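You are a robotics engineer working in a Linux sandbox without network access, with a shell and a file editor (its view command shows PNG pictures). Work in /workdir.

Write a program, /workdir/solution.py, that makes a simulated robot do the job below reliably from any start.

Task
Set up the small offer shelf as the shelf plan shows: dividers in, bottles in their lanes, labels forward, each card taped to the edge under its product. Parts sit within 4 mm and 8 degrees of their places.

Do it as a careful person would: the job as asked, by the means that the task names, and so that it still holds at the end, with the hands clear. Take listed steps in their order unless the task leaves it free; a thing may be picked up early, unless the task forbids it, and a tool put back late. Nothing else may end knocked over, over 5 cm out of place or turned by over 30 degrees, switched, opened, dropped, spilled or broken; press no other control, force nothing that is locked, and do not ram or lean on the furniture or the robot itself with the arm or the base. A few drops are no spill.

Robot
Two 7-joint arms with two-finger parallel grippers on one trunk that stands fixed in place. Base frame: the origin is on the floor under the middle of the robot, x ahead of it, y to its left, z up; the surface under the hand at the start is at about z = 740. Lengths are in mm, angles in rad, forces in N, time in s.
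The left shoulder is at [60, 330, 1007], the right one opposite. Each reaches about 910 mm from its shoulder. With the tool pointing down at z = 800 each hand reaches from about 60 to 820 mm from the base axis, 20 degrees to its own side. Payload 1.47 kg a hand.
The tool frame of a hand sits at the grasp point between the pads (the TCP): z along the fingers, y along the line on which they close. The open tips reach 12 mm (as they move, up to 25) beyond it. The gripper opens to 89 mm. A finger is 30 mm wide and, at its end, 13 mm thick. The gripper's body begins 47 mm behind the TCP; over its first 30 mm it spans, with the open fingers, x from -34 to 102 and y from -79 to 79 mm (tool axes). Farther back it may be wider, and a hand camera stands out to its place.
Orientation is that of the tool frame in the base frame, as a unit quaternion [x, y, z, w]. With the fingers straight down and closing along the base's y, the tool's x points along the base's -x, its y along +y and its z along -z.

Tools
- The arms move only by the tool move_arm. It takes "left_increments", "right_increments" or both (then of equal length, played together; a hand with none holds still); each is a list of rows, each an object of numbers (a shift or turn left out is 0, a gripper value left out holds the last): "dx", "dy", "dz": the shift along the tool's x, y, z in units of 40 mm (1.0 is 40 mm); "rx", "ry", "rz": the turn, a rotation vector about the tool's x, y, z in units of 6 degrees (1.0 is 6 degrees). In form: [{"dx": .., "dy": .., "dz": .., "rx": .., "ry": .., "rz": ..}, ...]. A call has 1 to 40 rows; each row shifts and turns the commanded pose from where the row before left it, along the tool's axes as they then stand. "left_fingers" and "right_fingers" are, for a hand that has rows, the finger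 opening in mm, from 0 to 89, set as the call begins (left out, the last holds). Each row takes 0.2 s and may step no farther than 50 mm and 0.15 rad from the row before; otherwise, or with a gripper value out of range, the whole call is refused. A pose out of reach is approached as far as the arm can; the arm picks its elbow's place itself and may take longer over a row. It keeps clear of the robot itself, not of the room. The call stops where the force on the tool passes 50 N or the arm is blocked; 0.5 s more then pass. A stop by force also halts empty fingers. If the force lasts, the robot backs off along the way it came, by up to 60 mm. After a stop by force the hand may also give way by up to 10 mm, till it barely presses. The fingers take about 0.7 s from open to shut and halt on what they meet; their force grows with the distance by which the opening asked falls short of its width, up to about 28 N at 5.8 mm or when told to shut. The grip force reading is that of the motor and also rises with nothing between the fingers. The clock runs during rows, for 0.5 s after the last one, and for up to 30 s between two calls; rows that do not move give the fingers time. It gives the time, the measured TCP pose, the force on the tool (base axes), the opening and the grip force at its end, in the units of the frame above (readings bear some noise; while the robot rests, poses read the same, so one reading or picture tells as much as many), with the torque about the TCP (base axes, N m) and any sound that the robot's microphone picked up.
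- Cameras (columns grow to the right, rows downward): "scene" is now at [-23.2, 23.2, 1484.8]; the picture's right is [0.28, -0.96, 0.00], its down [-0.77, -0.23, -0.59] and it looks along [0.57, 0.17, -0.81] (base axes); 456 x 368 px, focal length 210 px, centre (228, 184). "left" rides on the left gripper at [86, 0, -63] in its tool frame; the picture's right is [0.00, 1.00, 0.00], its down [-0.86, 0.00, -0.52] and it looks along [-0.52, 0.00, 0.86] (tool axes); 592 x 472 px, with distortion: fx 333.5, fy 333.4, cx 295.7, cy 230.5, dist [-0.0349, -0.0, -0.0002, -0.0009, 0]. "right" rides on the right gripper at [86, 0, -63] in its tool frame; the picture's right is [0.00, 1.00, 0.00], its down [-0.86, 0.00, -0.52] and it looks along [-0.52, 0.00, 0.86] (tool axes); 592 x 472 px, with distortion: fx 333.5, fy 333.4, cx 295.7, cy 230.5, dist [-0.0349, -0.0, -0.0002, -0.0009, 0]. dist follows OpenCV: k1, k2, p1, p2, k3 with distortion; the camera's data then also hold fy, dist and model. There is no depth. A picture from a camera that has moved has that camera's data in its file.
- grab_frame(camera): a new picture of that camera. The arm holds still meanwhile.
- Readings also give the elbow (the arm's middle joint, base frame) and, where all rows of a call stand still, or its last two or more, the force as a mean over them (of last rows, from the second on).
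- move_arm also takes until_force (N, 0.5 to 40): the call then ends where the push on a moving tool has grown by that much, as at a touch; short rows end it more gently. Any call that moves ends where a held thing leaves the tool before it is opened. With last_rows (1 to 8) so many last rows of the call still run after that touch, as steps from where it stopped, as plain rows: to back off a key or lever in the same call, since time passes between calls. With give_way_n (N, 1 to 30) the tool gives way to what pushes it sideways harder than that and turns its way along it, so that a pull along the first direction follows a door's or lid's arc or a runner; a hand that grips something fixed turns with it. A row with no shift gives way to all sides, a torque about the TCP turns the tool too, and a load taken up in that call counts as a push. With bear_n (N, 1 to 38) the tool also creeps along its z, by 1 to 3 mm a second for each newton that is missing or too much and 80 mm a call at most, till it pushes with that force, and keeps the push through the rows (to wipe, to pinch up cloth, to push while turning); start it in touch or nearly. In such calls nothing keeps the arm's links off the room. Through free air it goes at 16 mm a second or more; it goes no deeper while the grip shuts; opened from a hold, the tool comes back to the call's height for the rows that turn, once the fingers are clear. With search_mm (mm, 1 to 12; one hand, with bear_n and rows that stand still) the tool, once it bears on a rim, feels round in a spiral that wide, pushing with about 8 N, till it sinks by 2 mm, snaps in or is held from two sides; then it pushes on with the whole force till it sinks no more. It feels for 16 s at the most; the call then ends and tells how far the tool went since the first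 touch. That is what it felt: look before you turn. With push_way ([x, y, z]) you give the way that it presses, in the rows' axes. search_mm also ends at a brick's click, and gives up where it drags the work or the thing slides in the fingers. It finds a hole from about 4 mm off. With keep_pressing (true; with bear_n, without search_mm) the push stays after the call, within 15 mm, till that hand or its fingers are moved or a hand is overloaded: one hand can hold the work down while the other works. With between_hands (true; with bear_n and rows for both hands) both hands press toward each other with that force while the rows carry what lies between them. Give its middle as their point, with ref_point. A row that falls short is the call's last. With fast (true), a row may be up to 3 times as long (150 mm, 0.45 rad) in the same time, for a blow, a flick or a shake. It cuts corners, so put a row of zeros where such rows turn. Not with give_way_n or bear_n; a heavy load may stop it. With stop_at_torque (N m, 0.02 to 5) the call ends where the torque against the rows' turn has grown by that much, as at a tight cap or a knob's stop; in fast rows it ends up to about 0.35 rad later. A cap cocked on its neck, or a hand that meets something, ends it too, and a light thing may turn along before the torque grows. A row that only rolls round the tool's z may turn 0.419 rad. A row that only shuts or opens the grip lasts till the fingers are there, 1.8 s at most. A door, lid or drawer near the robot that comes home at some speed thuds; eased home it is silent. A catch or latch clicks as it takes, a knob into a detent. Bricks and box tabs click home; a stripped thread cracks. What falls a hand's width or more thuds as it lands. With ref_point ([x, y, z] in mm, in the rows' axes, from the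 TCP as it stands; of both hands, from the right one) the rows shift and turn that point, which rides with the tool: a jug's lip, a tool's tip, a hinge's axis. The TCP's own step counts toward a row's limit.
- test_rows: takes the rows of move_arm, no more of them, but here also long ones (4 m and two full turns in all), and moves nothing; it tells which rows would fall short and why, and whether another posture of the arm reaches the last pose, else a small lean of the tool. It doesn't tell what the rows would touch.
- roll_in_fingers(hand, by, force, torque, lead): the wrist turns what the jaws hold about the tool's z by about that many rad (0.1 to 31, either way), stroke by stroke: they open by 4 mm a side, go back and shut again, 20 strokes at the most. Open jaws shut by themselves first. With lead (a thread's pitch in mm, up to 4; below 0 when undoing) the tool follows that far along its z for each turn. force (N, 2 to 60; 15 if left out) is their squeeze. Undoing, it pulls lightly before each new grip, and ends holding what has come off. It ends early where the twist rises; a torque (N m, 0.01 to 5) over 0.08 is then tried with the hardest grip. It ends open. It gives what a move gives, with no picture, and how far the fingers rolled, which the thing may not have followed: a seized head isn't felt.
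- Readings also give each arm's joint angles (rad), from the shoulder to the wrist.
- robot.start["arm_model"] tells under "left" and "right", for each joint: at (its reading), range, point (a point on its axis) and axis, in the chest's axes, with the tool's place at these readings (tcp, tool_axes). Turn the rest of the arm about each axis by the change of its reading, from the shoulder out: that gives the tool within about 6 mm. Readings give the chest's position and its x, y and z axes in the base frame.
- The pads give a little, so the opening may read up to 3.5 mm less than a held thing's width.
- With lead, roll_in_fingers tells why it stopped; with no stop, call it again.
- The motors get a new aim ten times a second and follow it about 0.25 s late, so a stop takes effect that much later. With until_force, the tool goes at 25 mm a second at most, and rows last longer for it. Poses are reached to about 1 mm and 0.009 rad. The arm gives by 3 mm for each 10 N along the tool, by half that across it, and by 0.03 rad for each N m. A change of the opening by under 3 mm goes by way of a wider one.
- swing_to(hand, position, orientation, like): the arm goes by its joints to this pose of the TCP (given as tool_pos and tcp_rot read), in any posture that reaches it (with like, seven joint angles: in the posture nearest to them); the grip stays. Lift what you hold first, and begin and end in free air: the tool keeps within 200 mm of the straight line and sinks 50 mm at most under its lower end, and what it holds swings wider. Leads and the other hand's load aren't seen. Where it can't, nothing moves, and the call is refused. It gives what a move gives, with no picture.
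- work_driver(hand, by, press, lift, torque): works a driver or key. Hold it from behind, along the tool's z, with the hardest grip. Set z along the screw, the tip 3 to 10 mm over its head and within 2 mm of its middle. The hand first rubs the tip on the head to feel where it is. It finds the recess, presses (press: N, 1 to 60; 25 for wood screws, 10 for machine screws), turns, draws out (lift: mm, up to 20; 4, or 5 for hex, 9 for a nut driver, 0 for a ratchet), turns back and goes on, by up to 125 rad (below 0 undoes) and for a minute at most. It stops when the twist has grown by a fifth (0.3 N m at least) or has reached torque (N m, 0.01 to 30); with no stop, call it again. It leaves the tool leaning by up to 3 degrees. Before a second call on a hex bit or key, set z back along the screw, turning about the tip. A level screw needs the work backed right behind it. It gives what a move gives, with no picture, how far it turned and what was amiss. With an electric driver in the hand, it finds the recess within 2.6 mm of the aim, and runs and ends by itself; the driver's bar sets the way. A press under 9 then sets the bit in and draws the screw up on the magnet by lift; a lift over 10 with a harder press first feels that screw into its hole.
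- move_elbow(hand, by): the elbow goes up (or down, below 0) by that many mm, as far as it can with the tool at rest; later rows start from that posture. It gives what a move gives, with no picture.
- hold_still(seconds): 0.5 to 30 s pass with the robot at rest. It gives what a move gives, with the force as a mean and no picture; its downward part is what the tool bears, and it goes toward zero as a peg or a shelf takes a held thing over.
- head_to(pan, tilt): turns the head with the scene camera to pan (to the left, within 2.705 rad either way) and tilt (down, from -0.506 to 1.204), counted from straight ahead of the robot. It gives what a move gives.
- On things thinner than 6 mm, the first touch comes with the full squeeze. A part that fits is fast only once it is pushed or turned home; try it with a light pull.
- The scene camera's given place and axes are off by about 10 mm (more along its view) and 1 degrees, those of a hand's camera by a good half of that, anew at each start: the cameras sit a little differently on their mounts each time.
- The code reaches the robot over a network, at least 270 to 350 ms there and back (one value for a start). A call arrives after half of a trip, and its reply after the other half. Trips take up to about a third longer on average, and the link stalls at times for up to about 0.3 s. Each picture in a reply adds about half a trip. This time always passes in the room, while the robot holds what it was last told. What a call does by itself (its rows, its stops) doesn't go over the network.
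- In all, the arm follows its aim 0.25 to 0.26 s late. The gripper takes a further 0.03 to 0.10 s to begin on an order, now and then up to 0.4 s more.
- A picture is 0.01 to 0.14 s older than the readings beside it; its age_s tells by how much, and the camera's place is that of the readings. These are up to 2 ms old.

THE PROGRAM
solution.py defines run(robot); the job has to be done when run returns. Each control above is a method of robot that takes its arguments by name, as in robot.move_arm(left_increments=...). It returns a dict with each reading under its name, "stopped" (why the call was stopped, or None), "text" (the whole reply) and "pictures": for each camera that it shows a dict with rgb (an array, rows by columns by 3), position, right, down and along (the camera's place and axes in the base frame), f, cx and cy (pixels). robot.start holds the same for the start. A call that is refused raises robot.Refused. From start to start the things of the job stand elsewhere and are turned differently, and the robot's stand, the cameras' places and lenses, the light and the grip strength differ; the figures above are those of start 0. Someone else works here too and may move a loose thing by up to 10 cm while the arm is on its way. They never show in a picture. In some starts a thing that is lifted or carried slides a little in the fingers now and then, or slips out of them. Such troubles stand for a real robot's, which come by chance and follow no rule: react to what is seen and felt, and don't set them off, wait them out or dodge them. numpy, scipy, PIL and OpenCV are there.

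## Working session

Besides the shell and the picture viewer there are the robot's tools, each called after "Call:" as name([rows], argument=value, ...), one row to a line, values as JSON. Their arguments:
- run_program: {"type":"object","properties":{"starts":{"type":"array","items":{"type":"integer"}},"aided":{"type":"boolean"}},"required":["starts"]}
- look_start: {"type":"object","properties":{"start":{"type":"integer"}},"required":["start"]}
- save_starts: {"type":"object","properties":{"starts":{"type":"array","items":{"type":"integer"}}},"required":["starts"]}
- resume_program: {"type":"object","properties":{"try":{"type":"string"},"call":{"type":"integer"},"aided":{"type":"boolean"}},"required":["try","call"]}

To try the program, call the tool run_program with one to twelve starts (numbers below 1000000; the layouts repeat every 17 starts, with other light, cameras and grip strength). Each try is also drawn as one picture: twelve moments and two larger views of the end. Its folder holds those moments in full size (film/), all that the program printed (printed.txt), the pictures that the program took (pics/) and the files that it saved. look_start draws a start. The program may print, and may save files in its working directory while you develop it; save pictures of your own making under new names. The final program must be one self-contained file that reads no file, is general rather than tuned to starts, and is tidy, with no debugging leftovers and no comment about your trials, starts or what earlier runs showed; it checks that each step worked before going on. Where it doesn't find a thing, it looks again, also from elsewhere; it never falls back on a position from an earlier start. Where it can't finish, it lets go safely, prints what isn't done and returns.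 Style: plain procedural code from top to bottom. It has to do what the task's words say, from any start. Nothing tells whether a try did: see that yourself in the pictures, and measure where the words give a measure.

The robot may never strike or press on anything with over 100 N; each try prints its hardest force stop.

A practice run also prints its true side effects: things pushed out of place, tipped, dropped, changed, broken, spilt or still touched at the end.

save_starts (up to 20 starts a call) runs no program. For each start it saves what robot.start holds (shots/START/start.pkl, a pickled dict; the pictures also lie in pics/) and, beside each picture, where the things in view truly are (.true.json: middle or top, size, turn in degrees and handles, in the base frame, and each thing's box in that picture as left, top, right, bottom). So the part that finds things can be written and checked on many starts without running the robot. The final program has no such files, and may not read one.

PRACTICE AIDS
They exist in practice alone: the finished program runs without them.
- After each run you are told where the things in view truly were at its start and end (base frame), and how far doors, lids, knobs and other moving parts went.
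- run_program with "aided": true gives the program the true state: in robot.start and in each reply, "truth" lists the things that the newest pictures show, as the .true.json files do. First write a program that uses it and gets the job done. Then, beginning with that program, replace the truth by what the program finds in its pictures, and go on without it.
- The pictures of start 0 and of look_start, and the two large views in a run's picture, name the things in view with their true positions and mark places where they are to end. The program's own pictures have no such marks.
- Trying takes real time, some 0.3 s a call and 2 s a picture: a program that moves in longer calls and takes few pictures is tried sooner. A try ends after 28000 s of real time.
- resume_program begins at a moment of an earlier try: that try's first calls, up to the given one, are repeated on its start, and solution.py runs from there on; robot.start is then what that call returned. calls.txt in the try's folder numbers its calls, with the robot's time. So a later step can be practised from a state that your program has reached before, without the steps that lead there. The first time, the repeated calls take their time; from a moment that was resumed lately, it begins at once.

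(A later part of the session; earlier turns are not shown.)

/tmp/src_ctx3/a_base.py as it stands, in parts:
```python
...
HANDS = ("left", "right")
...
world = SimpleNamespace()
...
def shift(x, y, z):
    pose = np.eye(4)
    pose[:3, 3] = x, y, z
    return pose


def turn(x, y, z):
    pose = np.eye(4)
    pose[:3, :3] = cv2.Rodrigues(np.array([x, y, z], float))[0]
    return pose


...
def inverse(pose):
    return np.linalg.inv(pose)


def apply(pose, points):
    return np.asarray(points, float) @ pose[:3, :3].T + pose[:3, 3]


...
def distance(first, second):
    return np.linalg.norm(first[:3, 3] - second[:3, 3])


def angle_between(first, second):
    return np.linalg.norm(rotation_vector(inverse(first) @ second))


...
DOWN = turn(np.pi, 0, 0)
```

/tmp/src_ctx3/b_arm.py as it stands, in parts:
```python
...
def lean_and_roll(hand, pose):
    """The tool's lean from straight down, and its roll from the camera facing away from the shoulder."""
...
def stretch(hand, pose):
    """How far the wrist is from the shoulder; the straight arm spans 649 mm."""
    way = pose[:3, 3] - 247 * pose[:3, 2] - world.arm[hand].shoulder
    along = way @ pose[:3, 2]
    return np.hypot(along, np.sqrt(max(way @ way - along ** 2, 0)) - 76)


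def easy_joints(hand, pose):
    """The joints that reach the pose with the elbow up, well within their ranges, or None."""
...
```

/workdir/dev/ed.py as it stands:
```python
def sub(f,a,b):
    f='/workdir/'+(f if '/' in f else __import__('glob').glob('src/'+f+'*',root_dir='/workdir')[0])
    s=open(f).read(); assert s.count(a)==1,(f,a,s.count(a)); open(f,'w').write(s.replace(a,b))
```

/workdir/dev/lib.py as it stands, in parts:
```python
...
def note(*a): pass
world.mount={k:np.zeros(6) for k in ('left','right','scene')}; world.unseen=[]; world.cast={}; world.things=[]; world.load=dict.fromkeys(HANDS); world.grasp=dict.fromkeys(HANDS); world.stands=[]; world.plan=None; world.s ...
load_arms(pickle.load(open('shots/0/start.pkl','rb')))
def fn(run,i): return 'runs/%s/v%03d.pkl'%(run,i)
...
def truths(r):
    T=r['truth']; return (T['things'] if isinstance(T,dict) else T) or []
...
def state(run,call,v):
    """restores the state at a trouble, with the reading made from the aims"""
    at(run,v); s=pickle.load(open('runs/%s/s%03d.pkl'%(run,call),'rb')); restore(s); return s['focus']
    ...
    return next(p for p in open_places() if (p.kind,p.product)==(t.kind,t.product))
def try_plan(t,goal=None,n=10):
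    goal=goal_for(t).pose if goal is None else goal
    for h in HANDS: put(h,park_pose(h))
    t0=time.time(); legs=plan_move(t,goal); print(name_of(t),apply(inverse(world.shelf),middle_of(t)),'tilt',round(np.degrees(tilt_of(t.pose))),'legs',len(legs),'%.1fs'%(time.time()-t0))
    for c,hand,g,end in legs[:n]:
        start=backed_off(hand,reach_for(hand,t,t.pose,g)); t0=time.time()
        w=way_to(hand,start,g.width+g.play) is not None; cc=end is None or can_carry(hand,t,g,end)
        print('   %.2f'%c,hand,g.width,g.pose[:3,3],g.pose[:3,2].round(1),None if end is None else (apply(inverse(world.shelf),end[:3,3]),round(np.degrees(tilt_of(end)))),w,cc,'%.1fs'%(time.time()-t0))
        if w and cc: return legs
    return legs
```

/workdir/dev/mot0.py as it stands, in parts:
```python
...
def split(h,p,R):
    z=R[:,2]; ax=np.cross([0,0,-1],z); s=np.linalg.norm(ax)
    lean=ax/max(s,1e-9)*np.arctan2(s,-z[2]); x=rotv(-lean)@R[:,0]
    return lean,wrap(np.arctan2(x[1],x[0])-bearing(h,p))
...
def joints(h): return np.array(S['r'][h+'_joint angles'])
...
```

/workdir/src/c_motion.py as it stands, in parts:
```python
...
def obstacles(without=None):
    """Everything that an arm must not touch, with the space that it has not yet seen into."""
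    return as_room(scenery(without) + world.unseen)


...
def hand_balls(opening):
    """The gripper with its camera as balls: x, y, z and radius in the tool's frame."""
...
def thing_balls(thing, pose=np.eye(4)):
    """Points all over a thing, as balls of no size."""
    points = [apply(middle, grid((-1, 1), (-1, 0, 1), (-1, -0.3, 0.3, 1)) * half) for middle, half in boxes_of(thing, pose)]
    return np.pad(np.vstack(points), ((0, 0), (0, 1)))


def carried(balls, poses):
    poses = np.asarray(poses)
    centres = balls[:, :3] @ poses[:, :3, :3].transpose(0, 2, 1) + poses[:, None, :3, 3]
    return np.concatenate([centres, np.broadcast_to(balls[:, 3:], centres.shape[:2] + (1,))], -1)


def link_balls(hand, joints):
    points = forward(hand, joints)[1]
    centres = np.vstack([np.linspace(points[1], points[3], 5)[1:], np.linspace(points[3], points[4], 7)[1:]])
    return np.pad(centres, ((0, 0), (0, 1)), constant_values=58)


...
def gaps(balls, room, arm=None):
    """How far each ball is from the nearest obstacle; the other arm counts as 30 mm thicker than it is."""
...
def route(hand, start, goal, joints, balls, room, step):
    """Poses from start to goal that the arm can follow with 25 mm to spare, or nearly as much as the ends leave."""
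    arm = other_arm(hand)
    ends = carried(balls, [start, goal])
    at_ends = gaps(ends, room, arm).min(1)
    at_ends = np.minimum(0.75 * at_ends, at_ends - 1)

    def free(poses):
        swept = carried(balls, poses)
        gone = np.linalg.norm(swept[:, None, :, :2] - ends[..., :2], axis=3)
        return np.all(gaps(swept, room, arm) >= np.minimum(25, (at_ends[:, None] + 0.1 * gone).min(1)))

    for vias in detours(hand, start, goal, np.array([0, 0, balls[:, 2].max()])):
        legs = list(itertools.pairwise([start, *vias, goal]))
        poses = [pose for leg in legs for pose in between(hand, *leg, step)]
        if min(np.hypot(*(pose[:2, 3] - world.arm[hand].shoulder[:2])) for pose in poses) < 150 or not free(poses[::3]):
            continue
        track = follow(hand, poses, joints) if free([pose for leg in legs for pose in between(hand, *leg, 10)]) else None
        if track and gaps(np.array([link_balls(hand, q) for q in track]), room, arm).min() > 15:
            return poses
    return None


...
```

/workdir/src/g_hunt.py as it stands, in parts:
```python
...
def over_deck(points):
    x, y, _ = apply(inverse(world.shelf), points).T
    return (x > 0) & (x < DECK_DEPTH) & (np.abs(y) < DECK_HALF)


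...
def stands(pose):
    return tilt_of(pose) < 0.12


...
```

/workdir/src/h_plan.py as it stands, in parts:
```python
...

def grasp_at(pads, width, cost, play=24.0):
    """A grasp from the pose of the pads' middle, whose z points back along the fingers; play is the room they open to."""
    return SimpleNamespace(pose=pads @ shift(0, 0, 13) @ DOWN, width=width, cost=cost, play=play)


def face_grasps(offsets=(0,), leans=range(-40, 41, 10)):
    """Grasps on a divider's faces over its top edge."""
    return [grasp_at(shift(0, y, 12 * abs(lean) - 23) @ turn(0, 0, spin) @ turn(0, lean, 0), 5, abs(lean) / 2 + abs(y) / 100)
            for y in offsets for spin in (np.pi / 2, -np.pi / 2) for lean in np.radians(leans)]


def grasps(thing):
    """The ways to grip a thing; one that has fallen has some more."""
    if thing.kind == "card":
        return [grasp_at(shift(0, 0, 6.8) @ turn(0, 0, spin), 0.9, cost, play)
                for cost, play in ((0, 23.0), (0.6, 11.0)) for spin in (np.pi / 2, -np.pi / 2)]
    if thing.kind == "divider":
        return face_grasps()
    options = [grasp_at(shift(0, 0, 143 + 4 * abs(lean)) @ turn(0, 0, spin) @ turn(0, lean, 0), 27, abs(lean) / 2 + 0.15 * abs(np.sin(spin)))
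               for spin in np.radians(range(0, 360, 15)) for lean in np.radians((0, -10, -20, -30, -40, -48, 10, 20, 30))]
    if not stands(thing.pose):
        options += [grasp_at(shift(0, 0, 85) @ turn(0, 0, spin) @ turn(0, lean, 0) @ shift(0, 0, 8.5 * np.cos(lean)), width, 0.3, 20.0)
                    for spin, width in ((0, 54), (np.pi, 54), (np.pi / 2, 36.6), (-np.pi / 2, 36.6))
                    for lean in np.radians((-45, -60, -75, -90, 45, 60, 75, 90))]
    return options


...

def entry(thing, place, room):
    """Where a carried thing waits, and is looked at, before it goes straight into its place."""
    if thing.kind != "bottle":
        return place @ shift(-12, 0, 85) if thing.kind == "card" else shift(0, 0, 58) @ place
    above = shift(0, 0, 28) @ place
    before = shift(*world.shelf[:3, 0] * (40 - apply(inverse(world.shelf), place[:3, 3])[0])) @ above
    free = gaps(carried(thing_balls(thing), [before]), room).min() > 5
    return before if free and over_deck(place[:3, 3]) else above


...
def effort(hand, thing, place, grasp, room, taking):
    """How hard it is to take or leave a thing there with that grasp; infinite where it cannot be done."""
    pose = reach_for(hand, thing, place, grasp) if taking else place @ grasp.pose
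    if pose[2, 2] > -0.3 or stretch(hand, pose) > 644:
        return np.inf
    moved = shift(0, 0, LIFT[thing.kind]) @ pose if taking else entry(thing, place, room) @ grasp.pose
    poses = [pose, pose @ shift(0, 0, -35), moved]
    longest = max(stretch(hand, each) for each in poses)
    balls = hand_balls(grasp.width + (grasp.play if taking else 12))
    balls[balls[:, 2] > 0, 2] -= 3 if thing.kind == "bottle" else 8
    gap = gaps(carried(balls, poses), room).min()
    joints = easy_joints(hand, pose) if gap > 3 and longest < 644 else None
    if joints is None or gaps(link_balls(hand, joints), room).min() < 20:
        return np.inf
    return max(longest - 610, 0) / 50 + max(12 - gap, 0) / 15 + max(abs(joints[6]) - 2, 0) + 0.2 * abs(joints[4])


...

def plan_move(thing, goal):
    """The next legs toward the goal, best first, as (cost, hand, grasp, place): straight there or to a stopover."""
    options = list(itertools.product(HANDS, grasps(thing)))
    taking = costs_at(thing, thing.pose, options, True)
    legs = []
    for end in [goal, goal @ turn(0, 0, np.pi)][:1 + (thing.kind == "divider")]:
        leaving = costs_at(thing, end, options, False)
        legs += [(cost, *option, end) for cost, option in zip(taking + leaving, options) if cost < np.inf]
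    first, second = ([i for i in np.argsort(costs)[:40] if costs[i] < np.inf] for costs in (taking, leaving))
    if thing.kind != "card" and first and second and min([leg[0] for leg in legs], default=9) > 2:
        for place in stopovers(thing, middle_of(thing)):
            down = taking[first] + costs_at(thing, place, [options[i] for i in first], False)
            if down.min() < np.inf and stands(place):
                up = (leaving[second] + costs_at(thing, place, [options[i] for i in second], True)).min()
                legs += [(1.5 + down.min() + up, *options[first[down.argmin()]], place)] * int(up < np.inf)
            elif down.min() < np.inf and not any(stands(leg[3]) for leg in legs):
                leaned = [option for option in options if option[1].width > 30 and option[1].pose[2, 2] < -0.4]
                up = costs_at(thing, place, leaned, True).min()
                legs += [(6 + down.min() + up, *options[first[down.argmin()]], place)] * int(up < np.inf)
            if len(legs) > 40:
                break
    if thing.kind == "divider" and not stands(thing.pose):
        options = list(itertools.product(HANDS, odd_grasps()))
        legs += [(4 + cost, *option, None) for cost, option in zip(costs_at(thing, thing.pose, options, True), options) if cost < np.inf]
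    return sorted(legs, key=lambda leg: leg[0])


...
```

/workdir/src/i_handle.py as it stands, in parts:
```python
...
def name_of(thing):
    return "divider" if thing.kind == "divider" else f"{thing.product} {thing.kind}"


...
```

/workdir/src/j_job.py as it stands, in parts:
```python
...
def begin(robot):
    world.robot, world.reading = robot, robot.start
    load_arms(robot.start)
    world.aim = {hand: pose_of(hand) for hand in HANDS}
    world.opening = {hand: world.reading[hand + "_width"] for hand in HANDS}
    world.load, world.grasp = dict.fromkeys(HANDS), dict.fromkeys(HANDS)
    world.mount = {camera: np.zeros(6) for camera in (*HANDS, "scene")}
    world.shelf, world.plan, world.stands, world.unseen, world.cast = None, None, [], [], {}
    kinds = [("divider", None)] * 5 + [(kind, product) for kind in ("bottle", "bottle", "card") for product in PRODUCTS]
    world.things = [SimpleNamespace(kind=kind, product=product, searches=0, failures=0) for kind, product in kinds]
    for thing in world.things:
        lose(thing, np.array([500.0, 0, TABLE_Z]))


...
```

```bash
cd /workdir && export OMP_NUM_THREADS=1 OPENBLAS_NUM_THREADS=1 && cat > dev/t_moved.py <<'EOF'
exec(open('dev/lib.py').read())
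for run in sorted(glob.glob('runs/%s*'%sys.argv[1])):
    seen=[]; names=set()
    for f in sorted(glob.glob(run+'/v*.pkl')):
        r=pickle.load(open(f,'rb')); i=int(f[-7:-4])
        for t in truths(r):
            names.add(t['name']); c=np.array(t['centre'])
            if c[2]>820: continue
            if not any(n==t['name'] and np.linalg.norm(c-p)<6 for n,p in seen):
                seen.append((t['name'],c))
                if i>16: print(run[5:],i,t['name'],c,t.get('tilt'),r['tag'][1:3],r['focus'] and name_of(r['focus']))
print(names)
EOF
python3 dev/t_moved.py 02[01] | cut -c1-170; sed -n '/v65 confirm/,/v70 locate\|locate v70/p' runs/021_start13/moves.txt | grep -v review | cut -c1-180
```

```text
020_start17 120 surface cleaner card [469. 195. 820.] 90 ['watch', 'set_down'] surface cleaner card
020_start17 142 floor wash card [469. 304. 819.] 90 ['watch', 'set_down'] floor wash card
020_start17 177 bath cleaner card [469.  89. 819.] 90 ['watch', 'set_down'] bath cleaner card
020_start18 124 surface cleaner card [419.  46. 819.] 90 ['watch', 'set_down'] surface cleaner card
020_start18 146 floor wash card [419. 155. 818.] 90 ['watch', 'set_down'] floor wash card
020_start18 157 bath cleaner card [420. -63. 819.] 90 ['watch', 'set_down'] bath cleaner card
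021_start11 146 surface cleaner card [420. 146. 819.] 90 ['watch', 'set_down'] surface cleaner card
021_start11 168 floor wash card [420. 254. 819.] 90 ['watch', 'set_down'] floor wash card
021_start11 179 bath cleaner card [420.  38. 819.] 90 ['watch', 'set_down'] bath cleaner card
021_start12 66 shelf divider [ 366. -363.  776.] 3 ['look_from', 'look_at_face'] divider
021_start12 138 surface cleaner card [419.  45. 820.] 90 ['watch', 'set_down'] surface cleaner card
021_start12 160 floor wash card [419. 154. 819.] 90 ['watch', 'set_down'] floor wash card
021_start12 171 bath cleaner card [420. -63. 819.] 90 ['watch', 'set_down'] bath cleaner card
021_start13 18 shelf divider [ 395. -212.  757.] 101 ['look_from', 'look'] divider
021_start13 124 bath cleaner card [420.  37. 820.] 90 ['watch', 'set_down'] bath cleaner card
021_start13 157 surface cleaner card [420. 146. 820.] 90 ['watch', 'set_down'] surface cleaner card
021_start2 63 small toilet gel bottle [ 490. -121.  816.] 0 ['look_from', 'look'] toilet gel bottle
021_start2 143 bath cleaner card [ 520. -319.  820.] 90 ['watch', 'set_down'] toilet gel card
021_start2 154 floor wash card [ 520. -212.  819.] 90 ['watch', 'set_down'] bath cleaner card
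021_start2 176 surface cleaner card [519.   5. 819.] 90 ['watch', 'set_down'] floor wash card
021_start3 42 shelf divider [ 579. -297.  775.] 0 ['look_from', 'look_at_face'] divider
021_start3 94 small floor wash bottle [650. 266. 758.] 90 ['look_from', 'look'] floor wash bottle
021_start3 111 bath cleaner card [419.  37. 819.] 90 ['watch', 'set_down'] bath cleaner card
021_start3 122 floor wash card [419. 254. 818.] 90 ['watch', 'set_down'] floor wash card
021_start3 148 surface cleaner card [419. 146. 819.] 90 ['watch', 'set_down'] surface cleaner card
021_start4 119 surface cleaner card [570.  47. 820.] 90 ['watch', 'set_down'] surface cleaner card
021_start4 141 floor wash card [570. 154. 819.] 90 ['watch', 'set_down'] floor wash card
021_start4 156 bath cleaner card [570. -64. 819.] 90 ['watch', 'set_down'] bath cleaner card
021_start5 131 surface cleaner card [419. 104. 819.] 90 ['watch', 'set_down'] floor wash card
021_start5 153 floor wash card [ 420. -221.  818.] 90 ['watch', 'set_down'] toilet gel card
021_start6 123 bath cleaner card [470. -61. 820.] 90 ['watch', 'set_down'] bath cleaner card
021_start6 134 floor wash card [469. 153. 819.] 90 ['watch', 'set_down'] floor wash card
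021_start6 156 surface cleaner card [469.  46. 818.] 90 ['watch', 'set_down'] surface cleaner card
021_start8 42 shelf divider [ 633. -501.  776.] 6 ['look_from', 'look_at_face'] divider
021_start9 106 surface cleaner card [419. 154. 819.] 90 ['watch', 'set_down'] floor wash card
021_start9 128 floor wash card [420. -63. 819.] 90 ['watch', 'set_down'] bath cleaner card
021_start9 139 bath cleaner card [419.  47. 820.] 90 ['watch', 'set_down'] surface cleaner card
{'small toilet gel bottle', 'small bath cleaner bottle', 'shelf divider', 'floor wash card', 'bath cleaner card', 'small surface cleaner bottle', 'surface cleaner card', 
## v65 confirm floor wash bottle 0.75 [ 37  35 105] [ 43  44 139] d [-0.55  0.41  0.16] [0.05 0.03 6.41] mid [589.38 207.63 816.15]
## TROUBLE no way is found to move the floor wash bottle
## MOVE toilet gel bottle [-151.56  276.27 -104.23] -> [  77. -162.    0.]
211 move_arm t=617.9 l 14 [360.9 456.7 892.1] w 39.3 F [0.4, -0.8, 0.3] q [-0.9, 0.1, 0.4, 2.2, 0.2, 1.5, -0.1]  
212 pic v66 left ['look_from', 'look_at_face', 'study']
## v66 confirm toilet gel bottle 0.75 [51 90] [ 61 117] d [-0.    0.37 -0.01] [0.02 0.03 7.87] mid [269.4  367.41 815.99]
213 move_arm t=624.7 l 15 [272.4 377.4 953. ] w 51.0 F [0.2, -0.5, 0.0] q [-1.0, -0.9, 0.5, 2.7, 0.5, 1.5, 0.4]  
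214 pic v67 left ['take', 'move_thing', 'move_thing']
## v67 confirm toilet gel bottle 0.84 [ 56 108 132] [ 61 116 165] d [-0.09  0.12  0.01] [ 0.01 -0.04 -6.82] mid [269.58 367.46 816.  ]
215 move_arm t=628.0 l 4 [271.8 374.6 935.5] w 51.0 F [0.0, -0.3, 0.9] q [-0.9, -0.9, 0.5, 2.7, 0.5, 1.4, 0.3]  
216 move_arm t=629.4 l 3 [275.4 375.5 938.2] w 51.0 F [-0.8, -0.3, -0.2] q [-0.9, -0.9, 0.5, 2.7, 0.5, 1.4, 0.3]  
217 move_arm t=632.5 l 11 [270.  368.4 892.9] w 51.0 F [-0.3, -0.3, -0.4] q [-0.9, -0.9, 0.6, 2.8, 0.5, 1.3, 0.3]  
218 move_arm t=633.9 l 3 [270.1 370.4 896. ] w 51.0 F [0.1, 0.9, 0.1] q [-0.9, -0.9, 0.6, 2.8, 0.5, 1.3, 0.3]  
219 move_arm t=635.4 l 3 [271.  369.2 897.1] w 51.0 F [-0.2, 0.1, 0.1] q [-0.9, -0.9, 0.6, 2.8, 0.5, 1.3, 0.3]  
220 move_arm t=637.5 l 4 [270.9 369.2 897.1] w 25.8 F [-0.6, 0.1, 0.4] q [-0.9, -0.9, 0.6, 2.8, 0.5, 1.3, 0.3]  
221 move_arm t=639.5 l 6 [271.2 369.2 925.3] w 0.0 F [-0.4, 0.3, -0.6] q [-0.9, -0.9, 0.5, 2.8, 0.5, 1.4, 0.3]  
## TROUBLE the toilet gel bottle is not between the fingers
222 move_arm t=641.3 l 3 [271.2 369.2 925.2] w 38.7 F [-0.8, -0.1, 0.4] q [-0.9, -0.9, 0.5, 2.8, 0.5, 1.4, 0.3]  
223 move_arm t=643.9 l 8 [275.4 377.5 984.4] w 38.7 F [-0.1, -0.5, 0.2] q [-0.9, -0.9, 0.4, 2.6, 0.4, 1.6, 0.3]  
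224 move_arm t=645.7 l 5 [ 276.2  378.1 1043.7] w 38.7 F [0.3, 0.7, 0.5] q [-1.0, -0.9, 0.4, 2.4, 0.4, 1.7, 0.3]  
225 move_arm t=660.5 l 27 [ 278.9  315.1 1051.7] w 38.7 F [-0.6, -0.6, 0.3] q [-0.8, -1.1, 0.8, 2.4, 0.1, 1.7, 1.8]  
226 pic v68 left ['look_from', 'look', 'look_round']
227 swing_to t=663.6 l 0 [ 279.1  315.1 1051.4] w 38.7 F [0.3, -0.5, 0.0] q [0.5, -0.6, 0.0, 2.3, -0.4, 1.8, 2.6]  
228 move_arm t=667.0 l 13 [ 283.7  412.5 1063.6] w 38.7 F [-0.4, 0.4, 0.4] q [0.6, -1.0, -0.4, 2.5, -0.6, 1.7, 1.6]  
229 pic v69 left ['look_from', 'look', 'look_round']
230 swing_to t=669.5 l 0 [ 283.5  412.9 1063.3] w 38.7 F [0.1, -0.1, -0.2] q [-0.2, -0.9, 0.0, 2.5, -0.2, 1.5, 1.2]  
231 move_arm t=672.7 l 11 [ 272.   254.7 1043.7] w 38.7 F [0.0, 0.3, 1.0] q [-0.0, -0.9, 0.8, 2.5, -0.2, 1.5, 1.4]  
232 pic v70 left ['look_from', 'look', 'look_round']
233 swing_to t=675.3 l 0 [ 271.9  254.3 1043.8] w 38.7 F [-1.0, -0.6, -0.1] q [0.9, -0.6, 0.1, 2.5, -0.5, 1.8, 1.9]  
## locate v70 toilet gel bottle 0.93 0.68 ([270.7, 366.7, 816.0], 0)
```

```bash
cd /workdir && export OMP_NUM_THREADS=1 OPENBLAS_NUM_THREADS=1 && ls shots | tr '\n' ' '; cat > dev/t2.py <<'EOF'
exec(open('dev/lib.py').read())
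import collections
for run in sorted(glob.glob('runs/02[01]*'))+sorted(glob.glob('runs/016*')):
    seen=collections.defaultdict(list)
    st=int(run.split('start')[1])
    for f in glob.glob('shots/%d/pics/*.true.json'%st):
        T=json.load(open(f)); T=T['things'] if isinstance(T,dict) else T
        for t in T:
            c=np.array(t.get('centre',t.get('middle')))
            if not any(np.linalg.norm(c-p)<6 for p,_ in seen[t['name']]): seen[t['name']].append((c,0))
    for f in sorted(glob.glob(run+'/v*.pkl'))[:45]:
        r=pickle.load(open(f,'rb')); i=int(f[-7:-4])
        for t in truths(r):
            c=np.array(t['centre'])
            if c[2]<817 and not any(np.linalg.norm(c-p)<6 for p,_ in seen[t['name']]): seen[t['name']].append((c,i))
    for n,l in seen.items():
        if len(l)>(5 if 'divider' in n else 2 if 'bottle' in n else 1): print(run,n,l)
EOF
python3 dev/t2.py
```

```text
0 1 10 11 12 13 14 15 16 2 3 4 5 6 7 8 9 runs/021_start13 shelf divider [(array([ 294., -216.,  775.]), 0), (array([ 336., -242.,  775.]), 0), (array([ 379., -269.,  775.]), 0), (array([ 421., -295.,  775.]), 0), (array([ 464., -322.,  775.]), 0), (array([ 395., -212.,  757.]), 18)]
runs/021_start3 shelf divider [(array([ 424., -273.,  775.]), 0), (array([ 473., -280.,  775.]), 0), (array([ 523., -288.,  775.]), 0), (array([ 572., -296.,  775.]), 0), (array([ 622., -304.,  775.]), 0), (array([ 579., -297.,  775.]), 42)]
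runs/021_start8 shelf divider [(array([ 490., -492.,  775.]), 0), (array([ 540., -495.,  775.]), 0), (array([ 590., -498.,  775.]), 0), (array([ 640., -501.,  775.]), 0), (array([ 690., -504.,  775.]), 0), (array([ 633., -501.,  776.]), 42)]
runs/016_start10 shelf divider [(array([ 368., -472.,  775.]), 0), (array([ 414., -491.,  775.]), 0), (array([ 460., -510.,  775.]), 0), (array([ 507., -528.,  775.]), 0), (array([ 553., -547.,  775.]), 0), (array([ 461., -509.,  801.]), 15), (array([ 507., -529.,  798.]), 19), (array([ 412., -489.,  800.]), 23), (array([ 553., -547.,  802.]), 27), (array([ 367., -472.,  800.]), 31)]
runs/016_start11 shelf divider [(array([ 469., -191.,  775.]), 0), (array([ 510., -219.,  775.]), 0), (array([ 552., -247.,  775.]), 0), (array([ 594., -274.,  775.]), 0), (array([ 635., -302.,  775.]), 0), (array([ 469., -191.,  799.]), 15)]
runs/016_start13 shelf divider [(array([ 294., -216.,  775.]), 0), (array([ 336., -242.,  775.]), 0), (array([ 379., -269.,  775.]), 0), (array([ 421., -295.,  775.]), 0), (array([ 464., -322.,  775.]), 0), (array([ 293., -217.,  800.]), 15), (array([ 336., -242.,  800.]), 19), (array([ 379., -268.,  801.]), 23), (array([ 411., -152.,  767.]), 24), (array([ 465., -322.,  800.]), 30), (array([ 423., -296.,  801.]), 34)]
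runs/016_start14 shelf divider [(array([ 494., -513.,  775.]), 0), (array([ 543., -503.,  775.]), 0), (array([ 592., -493.,  775.]), 0), (array([ 641., -483.,  775.]), 0), (array([ 690., -473.,  775.]), 0), (array([ 494., -512.,  800.]), 15), (array([ 543., -503.,  799.]), 19), (array([ 591., -493.,  800.]), 23), (array([ 641., -483.,  801.]), 27), (array([ 689., -473.,  801.]), 31)]
runs/016_start16 shelf divider [(array([ 582., -267.,  775.]), 0), (array([ 632., -267.,  775.]), 0), (array([ 682., -268.,  775.]), 0), (array([ 732., -268.,  775.]), 0), (array([ 782., -269.,  775.]), 0), (array([ 583., -267.,  800.]), 15)]
runs/016_start2 shelf divider [(array([ 465., -544.,  775.]), 0), (array([ 515., -537.,  775.]), 0), (array([ 564., -529.,  775.]), 0), (array([ 614., -522.,  775.]), 0), (array([ 663., -515.,  775.]), 0), (array([ 465., -544.,  800.]), 15), (array([ 514., -536.,  800.]), 19), (array([ 563., -531.,  800.]), 23), (array([ 613., -522.,  800.]), 27), (array([ 610., -502.,  775.]), 28)]
runs/016_start3 shelf divider [(array([ 424., -273.,  775.]), 0), (array([ 473., -280.,  775.]), 0), (array([ 523., -288.,  775.]), 0), (array([ 572., -296.,  775.]), 0), (array([ 622., -304.,  775.]), 0), (array([ 424., -272.,  801.]), 15), (array([ 622., -303.,  801.]), 19), (array([ 523., -288.,  800.]), 23), (array([ 571., -296.,  784.]), 27), (array([ 472., -280.,  801.]), 31)]
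runs/016_start5 shelf divider [(array([ 328., -411.,  775.]), 0), (array([ 377., -424.,  775.]), 0), (array([ 425., -438.,  775.]), 0), (array([ 473., -451.,  775.]), 0), (array([ 521., -464.,  775.]), 0), (array([ 425., -438.,  801.]), 15), (array([ 474., -451.,  801.]), 19), (array([ 521., -464.,  800.]), 23), (array([ 377., -424.,  801.]), 27), (array([ 328., -411.,  800.]), 31)]
runs/016_start6 shelf divider [(array([ 470., -372.,  775.]), 0), (array([ 518., -357.,  775.]), 0), (array([ 566., -343.,  775.]), 0), (array([ 614., -328.,  775.]), 0), (array([ 661., -313.,  775.]), 0), (array([ 566., -344.,  801.]), 15), (array([ 471., -374.,  801.]), 19), (array([ 519., -357.,  800.]), 23), (array([ 614., -328.,  799.]), 27), (array([ 662., -311.,  801.]), 31)]
runs/016_start7 shelf divider [(array([ 495., -382.,  775.]), 0), (array([ 544., -391.,  775.]), 0), (array([ 593., -401.,  775.]), 0), (array([ 642., -411.,  775.]), 0), (array([ 691., -420.,  775.]), 0), (array([ 691., -420.,  800.]), 15)]
runs/016_start8 shelf divider [(array([ 490., -492.,  775.]), 0), (array([ 540., -495.,  775.]), 0), (array([ 590., -498.,  775.]), 0), (array([ 640., -501.,  775.]), 0), (array([ 690., -504.,  775.]), 0), (array([ 690., -504.,  800.]), 15), (array([ 490., -492.,  800.]), 19), (array([ 540., -495.,  800.]), 23), (array([ 590., -498.,  801.]), 27), (array([ 640., -501.,  800.]), 31)]
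runs/016_start9 shelf divider [(array([ 375., -354.,  775.]), 0), (array([ 423., -365.,  775.]), 0), (array([ 472., -376.,  775.]), 0), (array([ 521., -387.,  775.]), 0), (array([ 570., -399.,  775.]), 0), (array([ 571., -398.,  801.]), 15), (array([ 522., -388.,  800.]), 19), (array([ 472., -377.,  800.]), 23), (array([ 423., -366.,  800.]), 27), (array([ 375., -354.,  800.]), 31)]
```

```bash
cd /workdir && export OMP_NUM_THREADS=1 OPENBLAS_NUM_THREADS=1 && cat > dev/t2.py <<'EOF'
exec(open('dev/lib.py').read())
for run in ('021_start3','021_start8'):
    for i in range(16,52):
        r=pickle.load(open(fn(run,i),'rb'))
        print(run[4:],i,r['camera'][0],r['tag'][1:3],[(t['centre'],t['tilt']) for t in truths(r) if 'divider' in t['name'] and t['centre'][2]<850])
EOF
python3 dev/t2.py | sed 's/\.0//g' | cut -c1-200 | awk 'NR>=17 && NR<=34 || NR>=53'
```

```text
start3 32 l ['watch', 'set_down'] [([475, -281, 775], 0), ([525, -289, 775], 0), ([574, -296, 775], 0)]
start3 33 r ['take', 'move_thing'] [([475, -281, 775], 0), ([525, -289, 775], 0), ([574, -296, 775], 0)]
start3 34 l ['look_from', 'look_at_face'] [([527, -289, 775], 0), ([577, -297, 775], 0)]
start3 35 r ['watch', 'set_down'] [([527, -289, 775], 0), ([577, -297, 775], 0)]
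start3 36 l ['watch', 'set_down'] [([527, -289, 775], 0), ([577, -297, 775], 0)]
start3 37 r ['watch', 'insert_divider'] [([527, -289, 775], 0), ([577, -297, 775], 0)]
start3 38 l ['watch', 'insert_divider'] [([527, -289, 775], 0), ([577, -297, 775], 0)]
start3 39 r ['watch', 'set_down'] [([527, -289, 775], 0), ([577, -297, 775], 0)]
start3 40 l ['watch', 'set_down'] [([527, -289, 775], 0), ([577, -297, 775], 0)]
start3 41 r ['take', 'move_thing'] [([527, -289, 775], 0), ([577, -297, 775], 0)]
start3 42 l ['look_from', 'look_at_face'] [([579, -297, 775], 0)]
start3 43 r ['watch', 'set_down'] [([579, -297, 775], 0)]
start3 44 l ['watch', 'set_down'] [([579, -297, 775], 0)]
start3 45 r ['watch', 'insert_divider'] [([579, -297, 775], 0)]
start3 46 l ['watch', 'insert_divider'] [([579, -297, 775], 0)]
start3 47 r ['watch', 'set_down'] [([579, -297, 775], 0)]
start3 48 l ['watch', 'set_down'] [([579, -297, 775], 0)]
start3 49 r ['take', 'move_thing'] [([579, -297, 775], 0)]
start8 32 l ['watch', 'set_down'] [([488, -492, 775], 0), ([538, -495, 775], 0), ([638, -501, 775], 0)]
start8 33 r ['take', 'move_thing'] [([488, -492, 775], 0), ([538, -495, 775], 0), ([638, -501, 775], 0)]
start8 34 l ['look_from', 'look_at_face'] [([537, -495, 775], 0), ([637, -501, 775], 0)]
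start8 35 r ['watch', 'set_down'] [([537, -495, 775], 0), ([637, -501, 775], 0)]
start8 36 l ['watch', 'set_down'] [([537, -495, 775], 0), ([637, -501, 775], 0)]
start8 37 r ['watch', 'insert_divider'] [([537, -495, 775], 0), ([637, -501, 775], 0)]
start8 38 l ['watch', 'insert_divider'] [([537, -495, 775], 0), ([637, -501, 775], 0)]
start8 39 r ['watch', 'set_down'] [([537, -495, 775], 0), ([637, -501, 775], 0)]
start8 40 l ['watch', 'set_down'] [([537, -495, 775], 0), ([637, -501, 775], 0)]
start8 41 r ['take', 'move_thing'] [([537, -495, 775], 0), ([637, -501, 775], 0)]
start8 42 l ['look_from', 'look_at_face'] [([633, -501, 776], 6)]
start8 43 r ['watch', 'set_down'] [([633, -501, 776], 6)]
start8 44 l ['watch', 'set_down'] [([633, -501, 776], 6)]
start8 45 r ['watch', 'insert_divider'] [([633, -501, 776], 6)]
start8 46 l ['watch', 'insert_divider'] [([633, -501, 776], 6)]
start8 47 r ['watch', 'set_down'] [([633, -501, 776], 6)]
start8 48 l ['watch', 'set_down'] [([633, -501, 776], 6)]
start8 49 r ['take', 'move_thing'] [([633, -501, 776], 6)]
start8 50 l ['look_from', 'look_at_face'] []
start8 51 r ['watch', 'set_down'] []
```

```bash
cd /workdir && export OMP_NUM_THREADS=1 OPENBLAS_NUM_THREADS=1 && cat > dev/t1.py <<'EOF'
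exec(open('dev/ed.py').read())
# routes
sub('c_motion','''    at_ends = np.minimum(0.75 * at_ends, at_ends - 1)
''','''    at_ends = np.minimum(0.75 * at_ends, at_ends - 1)
    for_links = np.minimum(15, gaps(link_balls(hand, joints), room, arm) - 10)
''')
sub('c_motion','''        if track and gaps(np.array([link_balls(hand, q) for q in track]), room, arm).min() > 15:''',
'''        if track and np.all(gaps(np.array([link_balls(hand, q) for q in track]), room, arm) > for_links):''')
# grasps
sub('h_plan','''def grasp_at(pads, width, cost, play=24.0):
    """A grasp from the pose of the pads' middle, whose z points back along the fingers; play is the room they open to."""
    return SimpleNamespace(pose=pads @ shift(0, 0, 13) @ DOWN, width=width, cost=cost, play=play)
''','''def grasp_at(pads, width, cost, play=24.0, felt=8.0):
    """A grasp from the pose of the pads' middle, whose z points back along the fingers.

    The fingers open by play beyond the width; the last felt mm of their tips find their room by touch.
    """
    return SimpleNamespace(pose=pads @ shift(0, 0, 13) @ DOWN, width=width, cost=cost, play=play, felt=felt)
''')
a=open('src/h_plan.py').read(); i=a.index('def grasps(thing):'); j=a.index('def entry(')
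a=a[:i]+'''def grasps(thing, many):
    """The usual ways to grip a thing, or many more for one that is hemmed in."""
    if thing.kind == "card":
        return [grasp_at(shift(0, y, 6.8) @ turn(0, 0, spin) @ turn(0, lean, 0) @ shift(0, 0, 8 * abs(lean)), 0.9,
                         (23 - play) / 20 + abs(y) / 30 + abs(lean), play)
                for y in ((0, -15, 15, -30, 30) if many else (0,)) for lean in (0,)
                for play in (23.0, 11.0) for spin in (np.pi / 2, -np.pi / 2)]
    if thing.kind == "divider":
        return face_grasps((0, -20, 20, -38, 38) if many else (0,))
    options = [grasp_at(shift(0, 0, 143 + 4 * abs(lean)) @ turn(0, 0, spin) @ turn(0, lean, 0) @ shift(x, 0, 0), 27,
                        abs(lean) / 2 + 0.15 * abs(np.sin(spin)) + abs(x) / 10, felt=3.0)
               for x in ((0, -6, 6) if many and stands(thing.pose) else (0,)) for spin in np.radians(range(0, 360, 15))
               for lean in np.radians((0, -10, -20, -30, -40, -48, 10, 20, 30))]
    if not stands(thing.pose):
        options += [grasp_at(shift(0, 0, z) @ turn(0, 0, spin) @ turn(0, lean, 0) @ shift(0, 0, 2 + 8.5 * np.cos(lean)), width,
                             0.3 + abs(z - 75) / 40 + (20 - play) / 20, play, felt=3.0)
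                    for z in ((80, 55, 30, 100) if many else (80,)) for play in ((20.0, 11.0) if many else (20.0,))
                    for spin, width in ((0, 54), (np.pi, 54), (np.pi / 2, 36.6), (-np.pi / 2, 36.6))
                    for lean in np.radians((-35, -45, -55, -70, -90, -110, 35, 45, 55, 70, 90, 110))]
    return options


def odd_grasps(many):
    """Grasps on a fallen divider that do not serve to set it into a slot: across its edges, or from an end or its foot."""
    across = [grasp_at(shift(0, y, -27.5) @ turn(0, face * np.pi / 2, 0) @ turn(0, 0, spin) @ turn(0, lean, 0)
                       @ shift(0, 0, 7.5 + 12 * abs(lean)), 55, (38 - abs(y)) / 20 + (16 - play) / 10 + 4 * abs(lean), play, felt=20.0)
              for y in ((-38, 38, -20, 20, 0) if many else (-38, 38)) for play in ((16.0, 9.0) if many else (16.0,))
              for lean in ((0, -0.25, 0.25) if many else (0,)) for face in (-1, 1) for spin in (np.pi / 2, -np.pi / 2)]
    return across + [grasp_at(shift(0, end * 40, -30) @ turn(-end * angle, 0, 0) @ turn(0, 0, spin), 5, 0.3)
                     for end in (-1, 1) for angle in np.radians((75, 100, 125, 145, 180)) for spin in (np.pi / 2, -np.pi / 2)]


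'''+a[j:]
open('src/h_plan.py','w').write(a)
sub('h_plan','''    above = shift(0, 0, 28) @ place
    before = shift(*world.shelf[:3, 0] * (40 - apply(inverse(world.shelf), place[:3, 3])[0])) @ above
    free = gaps(carried(thing_balls(thing), [before]), room).min() > 5
    return before if free and over_deck(place[:3, 3]) else above
''','''    before = shift(*world.shelf[:3, :3] @ (30 - apply(inverse(world.shelf), place[:3, 3])[0], 0, 55)) @ place
    free = gaps(carried(thing_balls(thing), [before]), room).min() > 5
    return before if free and over_deck(place[:3, 3]) else shift(0, 0, 28) @ place
''')
sub('h_plan','''    balls[balls[:, 2] > 0, 2] -= 3 if thing.kind == "bottle" else 8
''','''    balls[:, 2] = np.minimum(balls[:, 2], 18 - grasp.felt)
''')
sub('h_plan','''    return max(longest - 610, 0) / 50 + max(12 - gap, 0) / 15 + max(abs(joints[6]) - 2, 0) + 0.2 * abs(joints[4])
''','''    snags = sum(distance(pose, snag) < 10 and angle_between(pose, snag) < 0.25 for snag in world.snags)
    return max(longest - 610, 0) / 50 + max(12 - gap, 0) / 15 + max(abs(joints[6]) - 2, 0) + 0.2 * abs(joints[4]) + 2 * snags
''')
sub('h_plan','def plan_move(thing, goal):','def plan_move(thing, goal, many=False):')
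sub('h_plan','itertools.product(HANDS, grasps(thing))','itertools.product(HANDS, grasps(thing, many))')
sub('h_plan','itertools.product(HANDS, odd_grasps())','itertools.product(HANDS, odd_grasps(many))')
sub('j_job','''world.shelf, world.plan, world.stands, world.unseen, world.cast = None, None, [], [], {}''','''world.shelf, world.plan, world.stands, world.unseen, world.snags, world.cast = None, None, [], [], [], {}''')
sub('dev/lib.py','world.stands=[];','world.stands=[]; world.snags=[];')
sub('dev/lib.py','def try_plan(t,goal=None,n=10):','def try_plan(t,goal=None,n=10,many=False):')
sub('dev/lib.py','legs=plan_move(t,goal);','legs=plan_move(t,goal,many);')
EOF
python3 dev/t1.py; cat > dev/t2.py <<'EOF'
exec(open('dev/lib.py').read())
for run,c,v in (('021_start8',439,117),('021_start3',345,97),('021_start13',174,54),('021_start13',210,65),('021_start13',396,109),('021_start4',250,78)):
    t=state(run,c,v); print(run,c); try_plan(t,n=3) or try_plan(t,n=3,many=True)
EOF
python3 dev/t2.py
```

```text
021_start8 439
surface cleaner card [-19.4 106.3 -65.9] tilt 4 legs 0 0.0s
surface cleaner card [-19.4 106.3 -65.9] tilt 4 legs 4 0.1s
   3.97 left 0.9 [  0.  -30.   19.8] [-0. -0. -1.] (array([-0.8, 54. ,  6.8]), 0) True True 0.1s
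021_start3 345
floor wash bottle [229.5 173.4 -86.6] tilt 91 legs 0 0.4s
floor wash bottle [229.5 173.4 -86.6] tilt 91 legs 0 0.8s
021_start13 174
divider [ -23.6 -304.2  -88.7] tilt 98 legs 2 0.1s
   4.28 left 55 [-20.5  38.  -27.5] [ 1. -0.  0.] None True True 0.1s
021_start13 210
floor wash bottle [168.7 117.7 -28.1] tilt 0 legs 0 0.6s
floor wash bottle [168.7 117.7 -28.1] tilt 0 legs 41 5.2s
   3.06 left 27 [ -5.8   1.6 156. ] [ 0.  0. -1.] (array([ 45., 162.,   0.]), 0) True True 0.2s
021_start13 396
floor wash bottle [168.8 117.9 -28.1] tilt 0 legs 0 0.5s
floor wash bottle [168.8 117.9 -28.1] tilt 0 legs 20 3.0s
   3.30 left 27 [ -6.   0. 156.] [ 0.  0. -1.] (array([ 45., 162.,   0.]), 0) True True 0.9s
021_start4 250
bath cleaner bottle [-59.8 338.2 -28.5] tilt 0 legs 23 1.1s
   0.96 left 27 [ -6.5   0.  156.4] [ 0.5  0.  -0.9] (array([121., -54.,   0.]), 0) True True 0.4s
```

```bash
cd /workdir && export OMP_NUM_THREADS=1 OPENBLAS_NUM_THREADS=1 && cat > dev/t1.py <<'EOF'
exec(open('dev/ed.py').read())
sub('h_plan','''        return [grasp_at(shift(0, y, 6.8) @ turn(0, 0, spin) @ turn(0, lean, 0) @ shift(0, 0, 8 * abs(lean)), 0.9,
                         (23 - play) / 20 + abs(y) / 30 + abs(lean), play)
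                for y in ((0, -15, 15, -30, 30) if many else (0,)) for lean in (0,)
                for play in (23.0, 11.0) for spin in (np.pi / 2, -np.pi / 2)]''','''        return [grasp_at(shift(0, y, 6.8) @ turn(0, 0, spin), 0.9, (23 - play) / 20 + abs(y) / 30, play)
                for y in ((0, -15, 15, -24, 24, -32, 32) if many else (0,))
                for play in (23.0, 11.0) for spin in (np.pi / 2, -np.pi / 2)]''')
EOF
python3 dev/t1.py; cat > dev/t2.py <<'EOF'
exec(open('dev/lib.py').read())
t=state('021_start3',345,97); room=obstacles(t)
print(inverse(world.shelf)@t.pose)
for g in grasps(t,True):
    pose=t.pose@g.pose
    if pose[2,2]>-.3 or g.width!=54 or g.play<20: continue
    poses=[pose,pose@shift(0,0,-35),shift(0,0,28)@pose]
    balls=hand_balls(g.width+g.play); balls[:,2]=np.minimum(balls[:,2],15)
    G=gaps(carried(balls,poses),room); k=np.unravel_index(G.argmin(),G.shape)
    per=[gaps(carried(balls,poses),(room[0][i:i+1],room[1][i:i+1])).min() for i in range(len(room[0]))]
    print(g.pose[:3,3],g.pose[:3,0].round(1),'gap %.0f'%G.min(),balls[k[1]],np.argmin(per),'str %.0f'%stretch('left',pose),'roll %.1f'%lean_and_roll('left',pose)[1],easy_joints('left',pose))
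EOF
python3 dev/t2.py
```

```text
[[ -0.1  -0.8  -0.6 273.2]
 [  0.1   0.6  -0.8 235.5]
 [  1.   -0.1  -0.  -84.7]
 [  0.    0.    0.    1. ]]
[12.6  0.  98. ] [ 0.8  0.  -0.6] gap -48 [   0.    0. -195.   48.] 30 str 441 roll 1.5 [ 0.7  0.7 -0.3  1.9 -1.3  0.8  2.6]
[14.9  0.  94.9] [ 0.7  0.  -0.7] gap -48 [   0.    0. -195.   48.] 30 str 435 roll 1.4 [ 0.6  0.6 -0.3  2.  -1.2  0.6  2.4]
[16.3  0.  91.4] [ 0.6  0.  -0.8] gap -48 [   0.    0. -195.   48.] 30 str 435 roll 1.3 [ 0.5  0.6 -0.3  2.  -1.   0.5  2.2]
[16.8  0.  86.1] [ 0.3  0.  -0.9] gap -24 [   0.    0. -195.   48.] 22 str 447 roll 1.2 [ 0.3  0.5 -0.2  2.  -0.5  0.4  1.6]
[15.  0. 80.] [ 0.  0. -1.] gap -15 [  0.  56. -36.  15.] 16 str 482 roll 1.1 [0.1 0.6 0.  1.9 0.1 0.6 1. ]
[11.4  0.  75.9] [-0.3  0.  -0.9] gap -4 [-9.  43.5 -7.   7. ] 16 str 532 roll 0.9 [-0.1  0.7  0.1  1.6  0.4  0.9  0.7]
[12.6 -0.  98. ] [-0.8  0.   0.6] gap -48 [   0.    0. -195.   48.] 30 str 441 roll -1.7 [ 0.7  0.7 -0.3  1.9 -1.3  0.8 -0.5]
[14.9 -0.  94.9] [-0.7  0.   0.7] gap -48 [   0.    0. -195.   48.] 30 str 435 roll -1.8 [ 0.6  0.6 -0.3  2.  -1.2  0.6 -0.7]
[16.3 -0.  91.4] [-0.6  0.   0.8] gap -48 [   0.    0. -195.   48.] 30 str 435 roll -1.8 [ 0.5  0.6 -0.3  2.  -1.   0.5 -1. ]
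[16.8 -0.  86.1] [-0.3  0.   0.9] gap -24 [   0.    0. -195.   48.] 22 str 447 roll -1.9 [ 0.3  0.5 -0.2  2.  -0.5  0.4 -1.5]
[15. -0. 80.] [-0.  0.  1.] gap -16 [ 94.   0. -81.  23.] 3 str 482 roll -2.1 [ 0.1  0.6  0.   1.9  0.1  0.6 -2.1]
[11.4 -0.  75.9] [ 0.3 -0.   0.9] gap -4 [  9.  -43.5  -7.    7. ] 16 str 532 roll -2.2 [-0.1  0.7  0.1  1.6  0.4  0.9 -2.4]
[12.6  0.  73. ] [ 0.8  0.  -0.6] gap -48 [   0.    0. -195.   48.] 30 str 445 roll 1.4 [ 0.6  0.7 -0.3  1.9 -1.4  0.7  2.6]
[14.9  0.  69.9] [ 0.7  0.  -0.7] gap -48 [   0.    0. -195.   48.] 24 str 441 roll 1.3 [ 0.6  0.6 -0.4  1.9 -1.2  0.6  2.4]
[16.3  0.  66.4] [ 0.6  0.  -0.8] gap -48 [   0.    0. -240.   48.] 31 str 443 roll 1.3 [ 0.5  0.6 -0.3  2.  -1.   0.4  2.1]
[16.8  0.  61.1] [ 0.3  0.  -0.9] gap -18 [   0.    0. -240.   48.] 23 str 457 roll 1.2 [ 0.3  0.6 -0.2  2.  -0.5  0.4  1.6]
[15.  0. 55.] [ 0.  0. -1.] gap 4 [ -9.  -43.5  15.    7. ] 0 str 494 roll 1.0 [0.  0.6 0.  1.8 0.1 0.6 1. ]
[11.4  0.  50.9] [-0.3  0.  -0.9] gap -1 [  9.  -43.5  15.    7. ] 0 str 548 roll 0.9 [-0.1  0.8  0.1  1.5  0.3  1.   0.7]
[12.6 -0.  73. ] [-0.8  0.   0.6] gap -48 [   0.    0. -195.   48.] 30 str 445 roll -1.7 [ 0.6  0.7 -0.3  1.9 -1.4  0.7 -0.5]
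[14.9 -0.  69.9] [-0.7  0.   0.7] gap -48 [   0.    0. -195.   48.] 24 str 441 roll -1.8 [ 0.6  0.6 -0.4  1.9 -1.2  0.6 -0.7]
[16.3 -0.  66.4] [-0.6  0.   0.8] gap -48 [   0.    0. -240.   48.] 31 str 443 roll -1.9 [ 0.5  0.6 -0.3  2.  -1.   0.4 -1. ]
[16.8 -0.  61.1] [-0.3  0.   0.9] gap -18 [   0.    0. -240.   48.] 23 str 457 roll -2.0 [ 0.3  0.6 -0.2  2.  -0.5  0.4 -1.6]
[15. -0. 55.] [-0.  0.  1.] gap -2 [ 94.   0. -81.  23.] 3 str 494 roll -2.1 [ 0.   0.6  0.   1.8  0.1  0.6 -2.2]
[11.4 -0.  50.9] [ 0.3 -0.   0.9] gap -1 [-9.  43.5 15.   7. ] 0 str 548 roll -2.2 [-0.1  0.8  0.1  1.5  0.3  1.  -2.5]
[12.6  0.  48. ] [ 0.8  0.  -0.6] gap -48 [   0.    0. -195.   48.] 30 str 450 roll 1.4 [ 0.6  0.7 -0.4  1.9 -1.4  0.7  2.6]
[14.9  0.  44.9] [ 0.7  0.  -0.7] gap -48 [   0.    0. -240.   48.] 30 str 448 roll 1.3 [ 0.5  0.7 -0.4  1.9 -1.2  0.5  2.4]
[16.3  0.  41.4] [ 0.6  0.  -0.8] gap -29 [   0.    0. -240.   48.] 31 str 451 roll 1.2 [ 0.5  0.6 -0.4  1.9 -1.   0.4  2.1]
[16.8  0.  36.1] [ 0.3  0.  -0.9] gap -8 [   0.    0. -240.   48.] 23 str 468 roll 1.1 [ 0.3  0.6 -0.2  1.9 -0.5  0.4  1.5]
[15.  0. 30.] [ 0.  0. -1.] gap 5 [ -9.  -43.5  15.    7. ] 0 str 508 roll 1.0 [0.  0.7 0.  1.7 0.1 0.6 0.9]
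[11.4  0.  25.9] [-0.3  0.  -0.9] gap -0 [  9.  -43.5  15.    7. ] 0 str 564 roll 0.9 [-0.1  0.8  0.1  1.4  0.3  1.   0.7]
[12.6 -0.  48. ] [-0.8  0.   0.6] gap -48 [   0.    0. -195.   48.] 30 str 450 roll -1.8 [ 0.6  0.7 -0.4  1.9 -1.4  0.7 -0.6]
[14.9 -0.  44.9] [-0.7  0.   0.7] gap -48 [   0.    0. -240.   48.] 30 str 448 roll -1.8 [ 0.5  0.7 -0.4  1.9 -1.2  0.5 -0.8]
[16.3 -0.  41.4] [-0.6  0.   0.8] gap -29 [   0.    0. -240.   48.] 31 str 451 roll -1.9 [ 0.5  0.6 -0.4  1.9 -1.   0.4 -1.1]
[16.8 -0.  36.1] [-0.3  0.   0.9] gap -8 [   0.    0. -240.   48.] 23 str 468 roll -2.0 [ 0.3  0.6 -0.2  1.9 -0.5  0.4 -1.6]
[15. -0. 30.] [-0.  0.  1.] gap 5 [ 9.  43.5 15.   7. ] 0 str 508 roll -2.2 [ 0.   0.7  0.   1.7  0.1  0.6 -2.2]
[11.4 -0.  25.9] [ 0.3 -0.   0.9] gap -0 [-9.  43.5 15.   7. ] 0 str 564 roll -2.3 [-0.1  0.8  0.1  1.4  0.3  1.  -2.5]
[ 12.6   0.  118. ] [ 0.8  0.  -0.6] gap -41 [   0.    0. -240.   48.] 26 str 438 roll 1.5 [ 0.7  0.7 -0.3  2.  -1.3  0.8  2.6]
[ 14.9   0.  114.9] [ 0.7  0.  -0.7] gap -48 [   0.    0. -195.   48.] 30 str 431 roll 1.4 [ 0.6  0.6 -0.3  2.  -1.2  0.6  2.5]
[ 16.3   0.  111.4] [ 0.6  0.  -0.8] gap -48 [   0.    0. -195.   48.] 30 str 430 roll 1.4 [ 0.6  0.6 -0.3  2.  -1.   0.5  2.2]
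[ 16.8   0.  106.1] [ 0.3  0.  -0.9] gap -34 [   0.  -14. -145.   38.] 3 str 440 roll 1.2 [ 0.4  0.5 -0.2  2.  -0.6  0.4  1.7]
[ 15.   0. 100.] [ 0.  0. -1.] gap -14 [  0.  56. -36.  15.] 16 str 472 roll 1.1 [0.1 0.6 0.  1.9 0.1 0.5 1. ]
[11.4  0.  95.9] [-0.3  0.  -0.9] gap -15 [  0.  56. -36.  15.] 16 str 520 roll 1.0 [-0.1  0.7  0.1  1.7  0.4  0.9  0.7]
[ 12.6  -0.  118. ] [-0.8  0.   0.6] gap -41 [   0.    0. -240.   48.] 26 str 438 roll -1.7 [ 0.7  0.7 -0.3  2.  -1.3  0.8 -0.5]
[ 14.9  -0.  114.9] [-0.7  0.   0.7] gap -48 [   0.    0. -195.   48.] 30 str 431 roll -1.7 [ 0.6  0.6 -0.3  2.  -1.2  0.6 -0.7]
[ 16.3  -0.  111.4] [-0.6  0.   0.8] gap -48 [   0.    0. -195.   48.] 30 str 430 roll -1.8 [ 0.6  0.6 -0.3  2.  -1.   0.5 -0.9]
[ 16.8  -0.  106.1] [-0.3  0.   0.9] gap -34 [   0.   14. -145.   38.] 3 str 440 roll -1.9 [ 0.4  0.5 -0.2  2.  -0.6  0.4 -1.4]
[ 15.  -0. 100.] [-0.  0.  1.] gap -23 [ 94.   0. -81.  23.] 3 str 472 roll -2.1 [ 0.1  0.6  0.   1.9  0.1  0.5 -2.1]
[11.4 -0.  95.9] [ 0.3 -0.   0.9] gap -15 [  0. -56. -36.  15.] 16 str 520 roll -2.2 [-0.1  0.7  0.1  1.7  0.4  0.9 -2.4]
```

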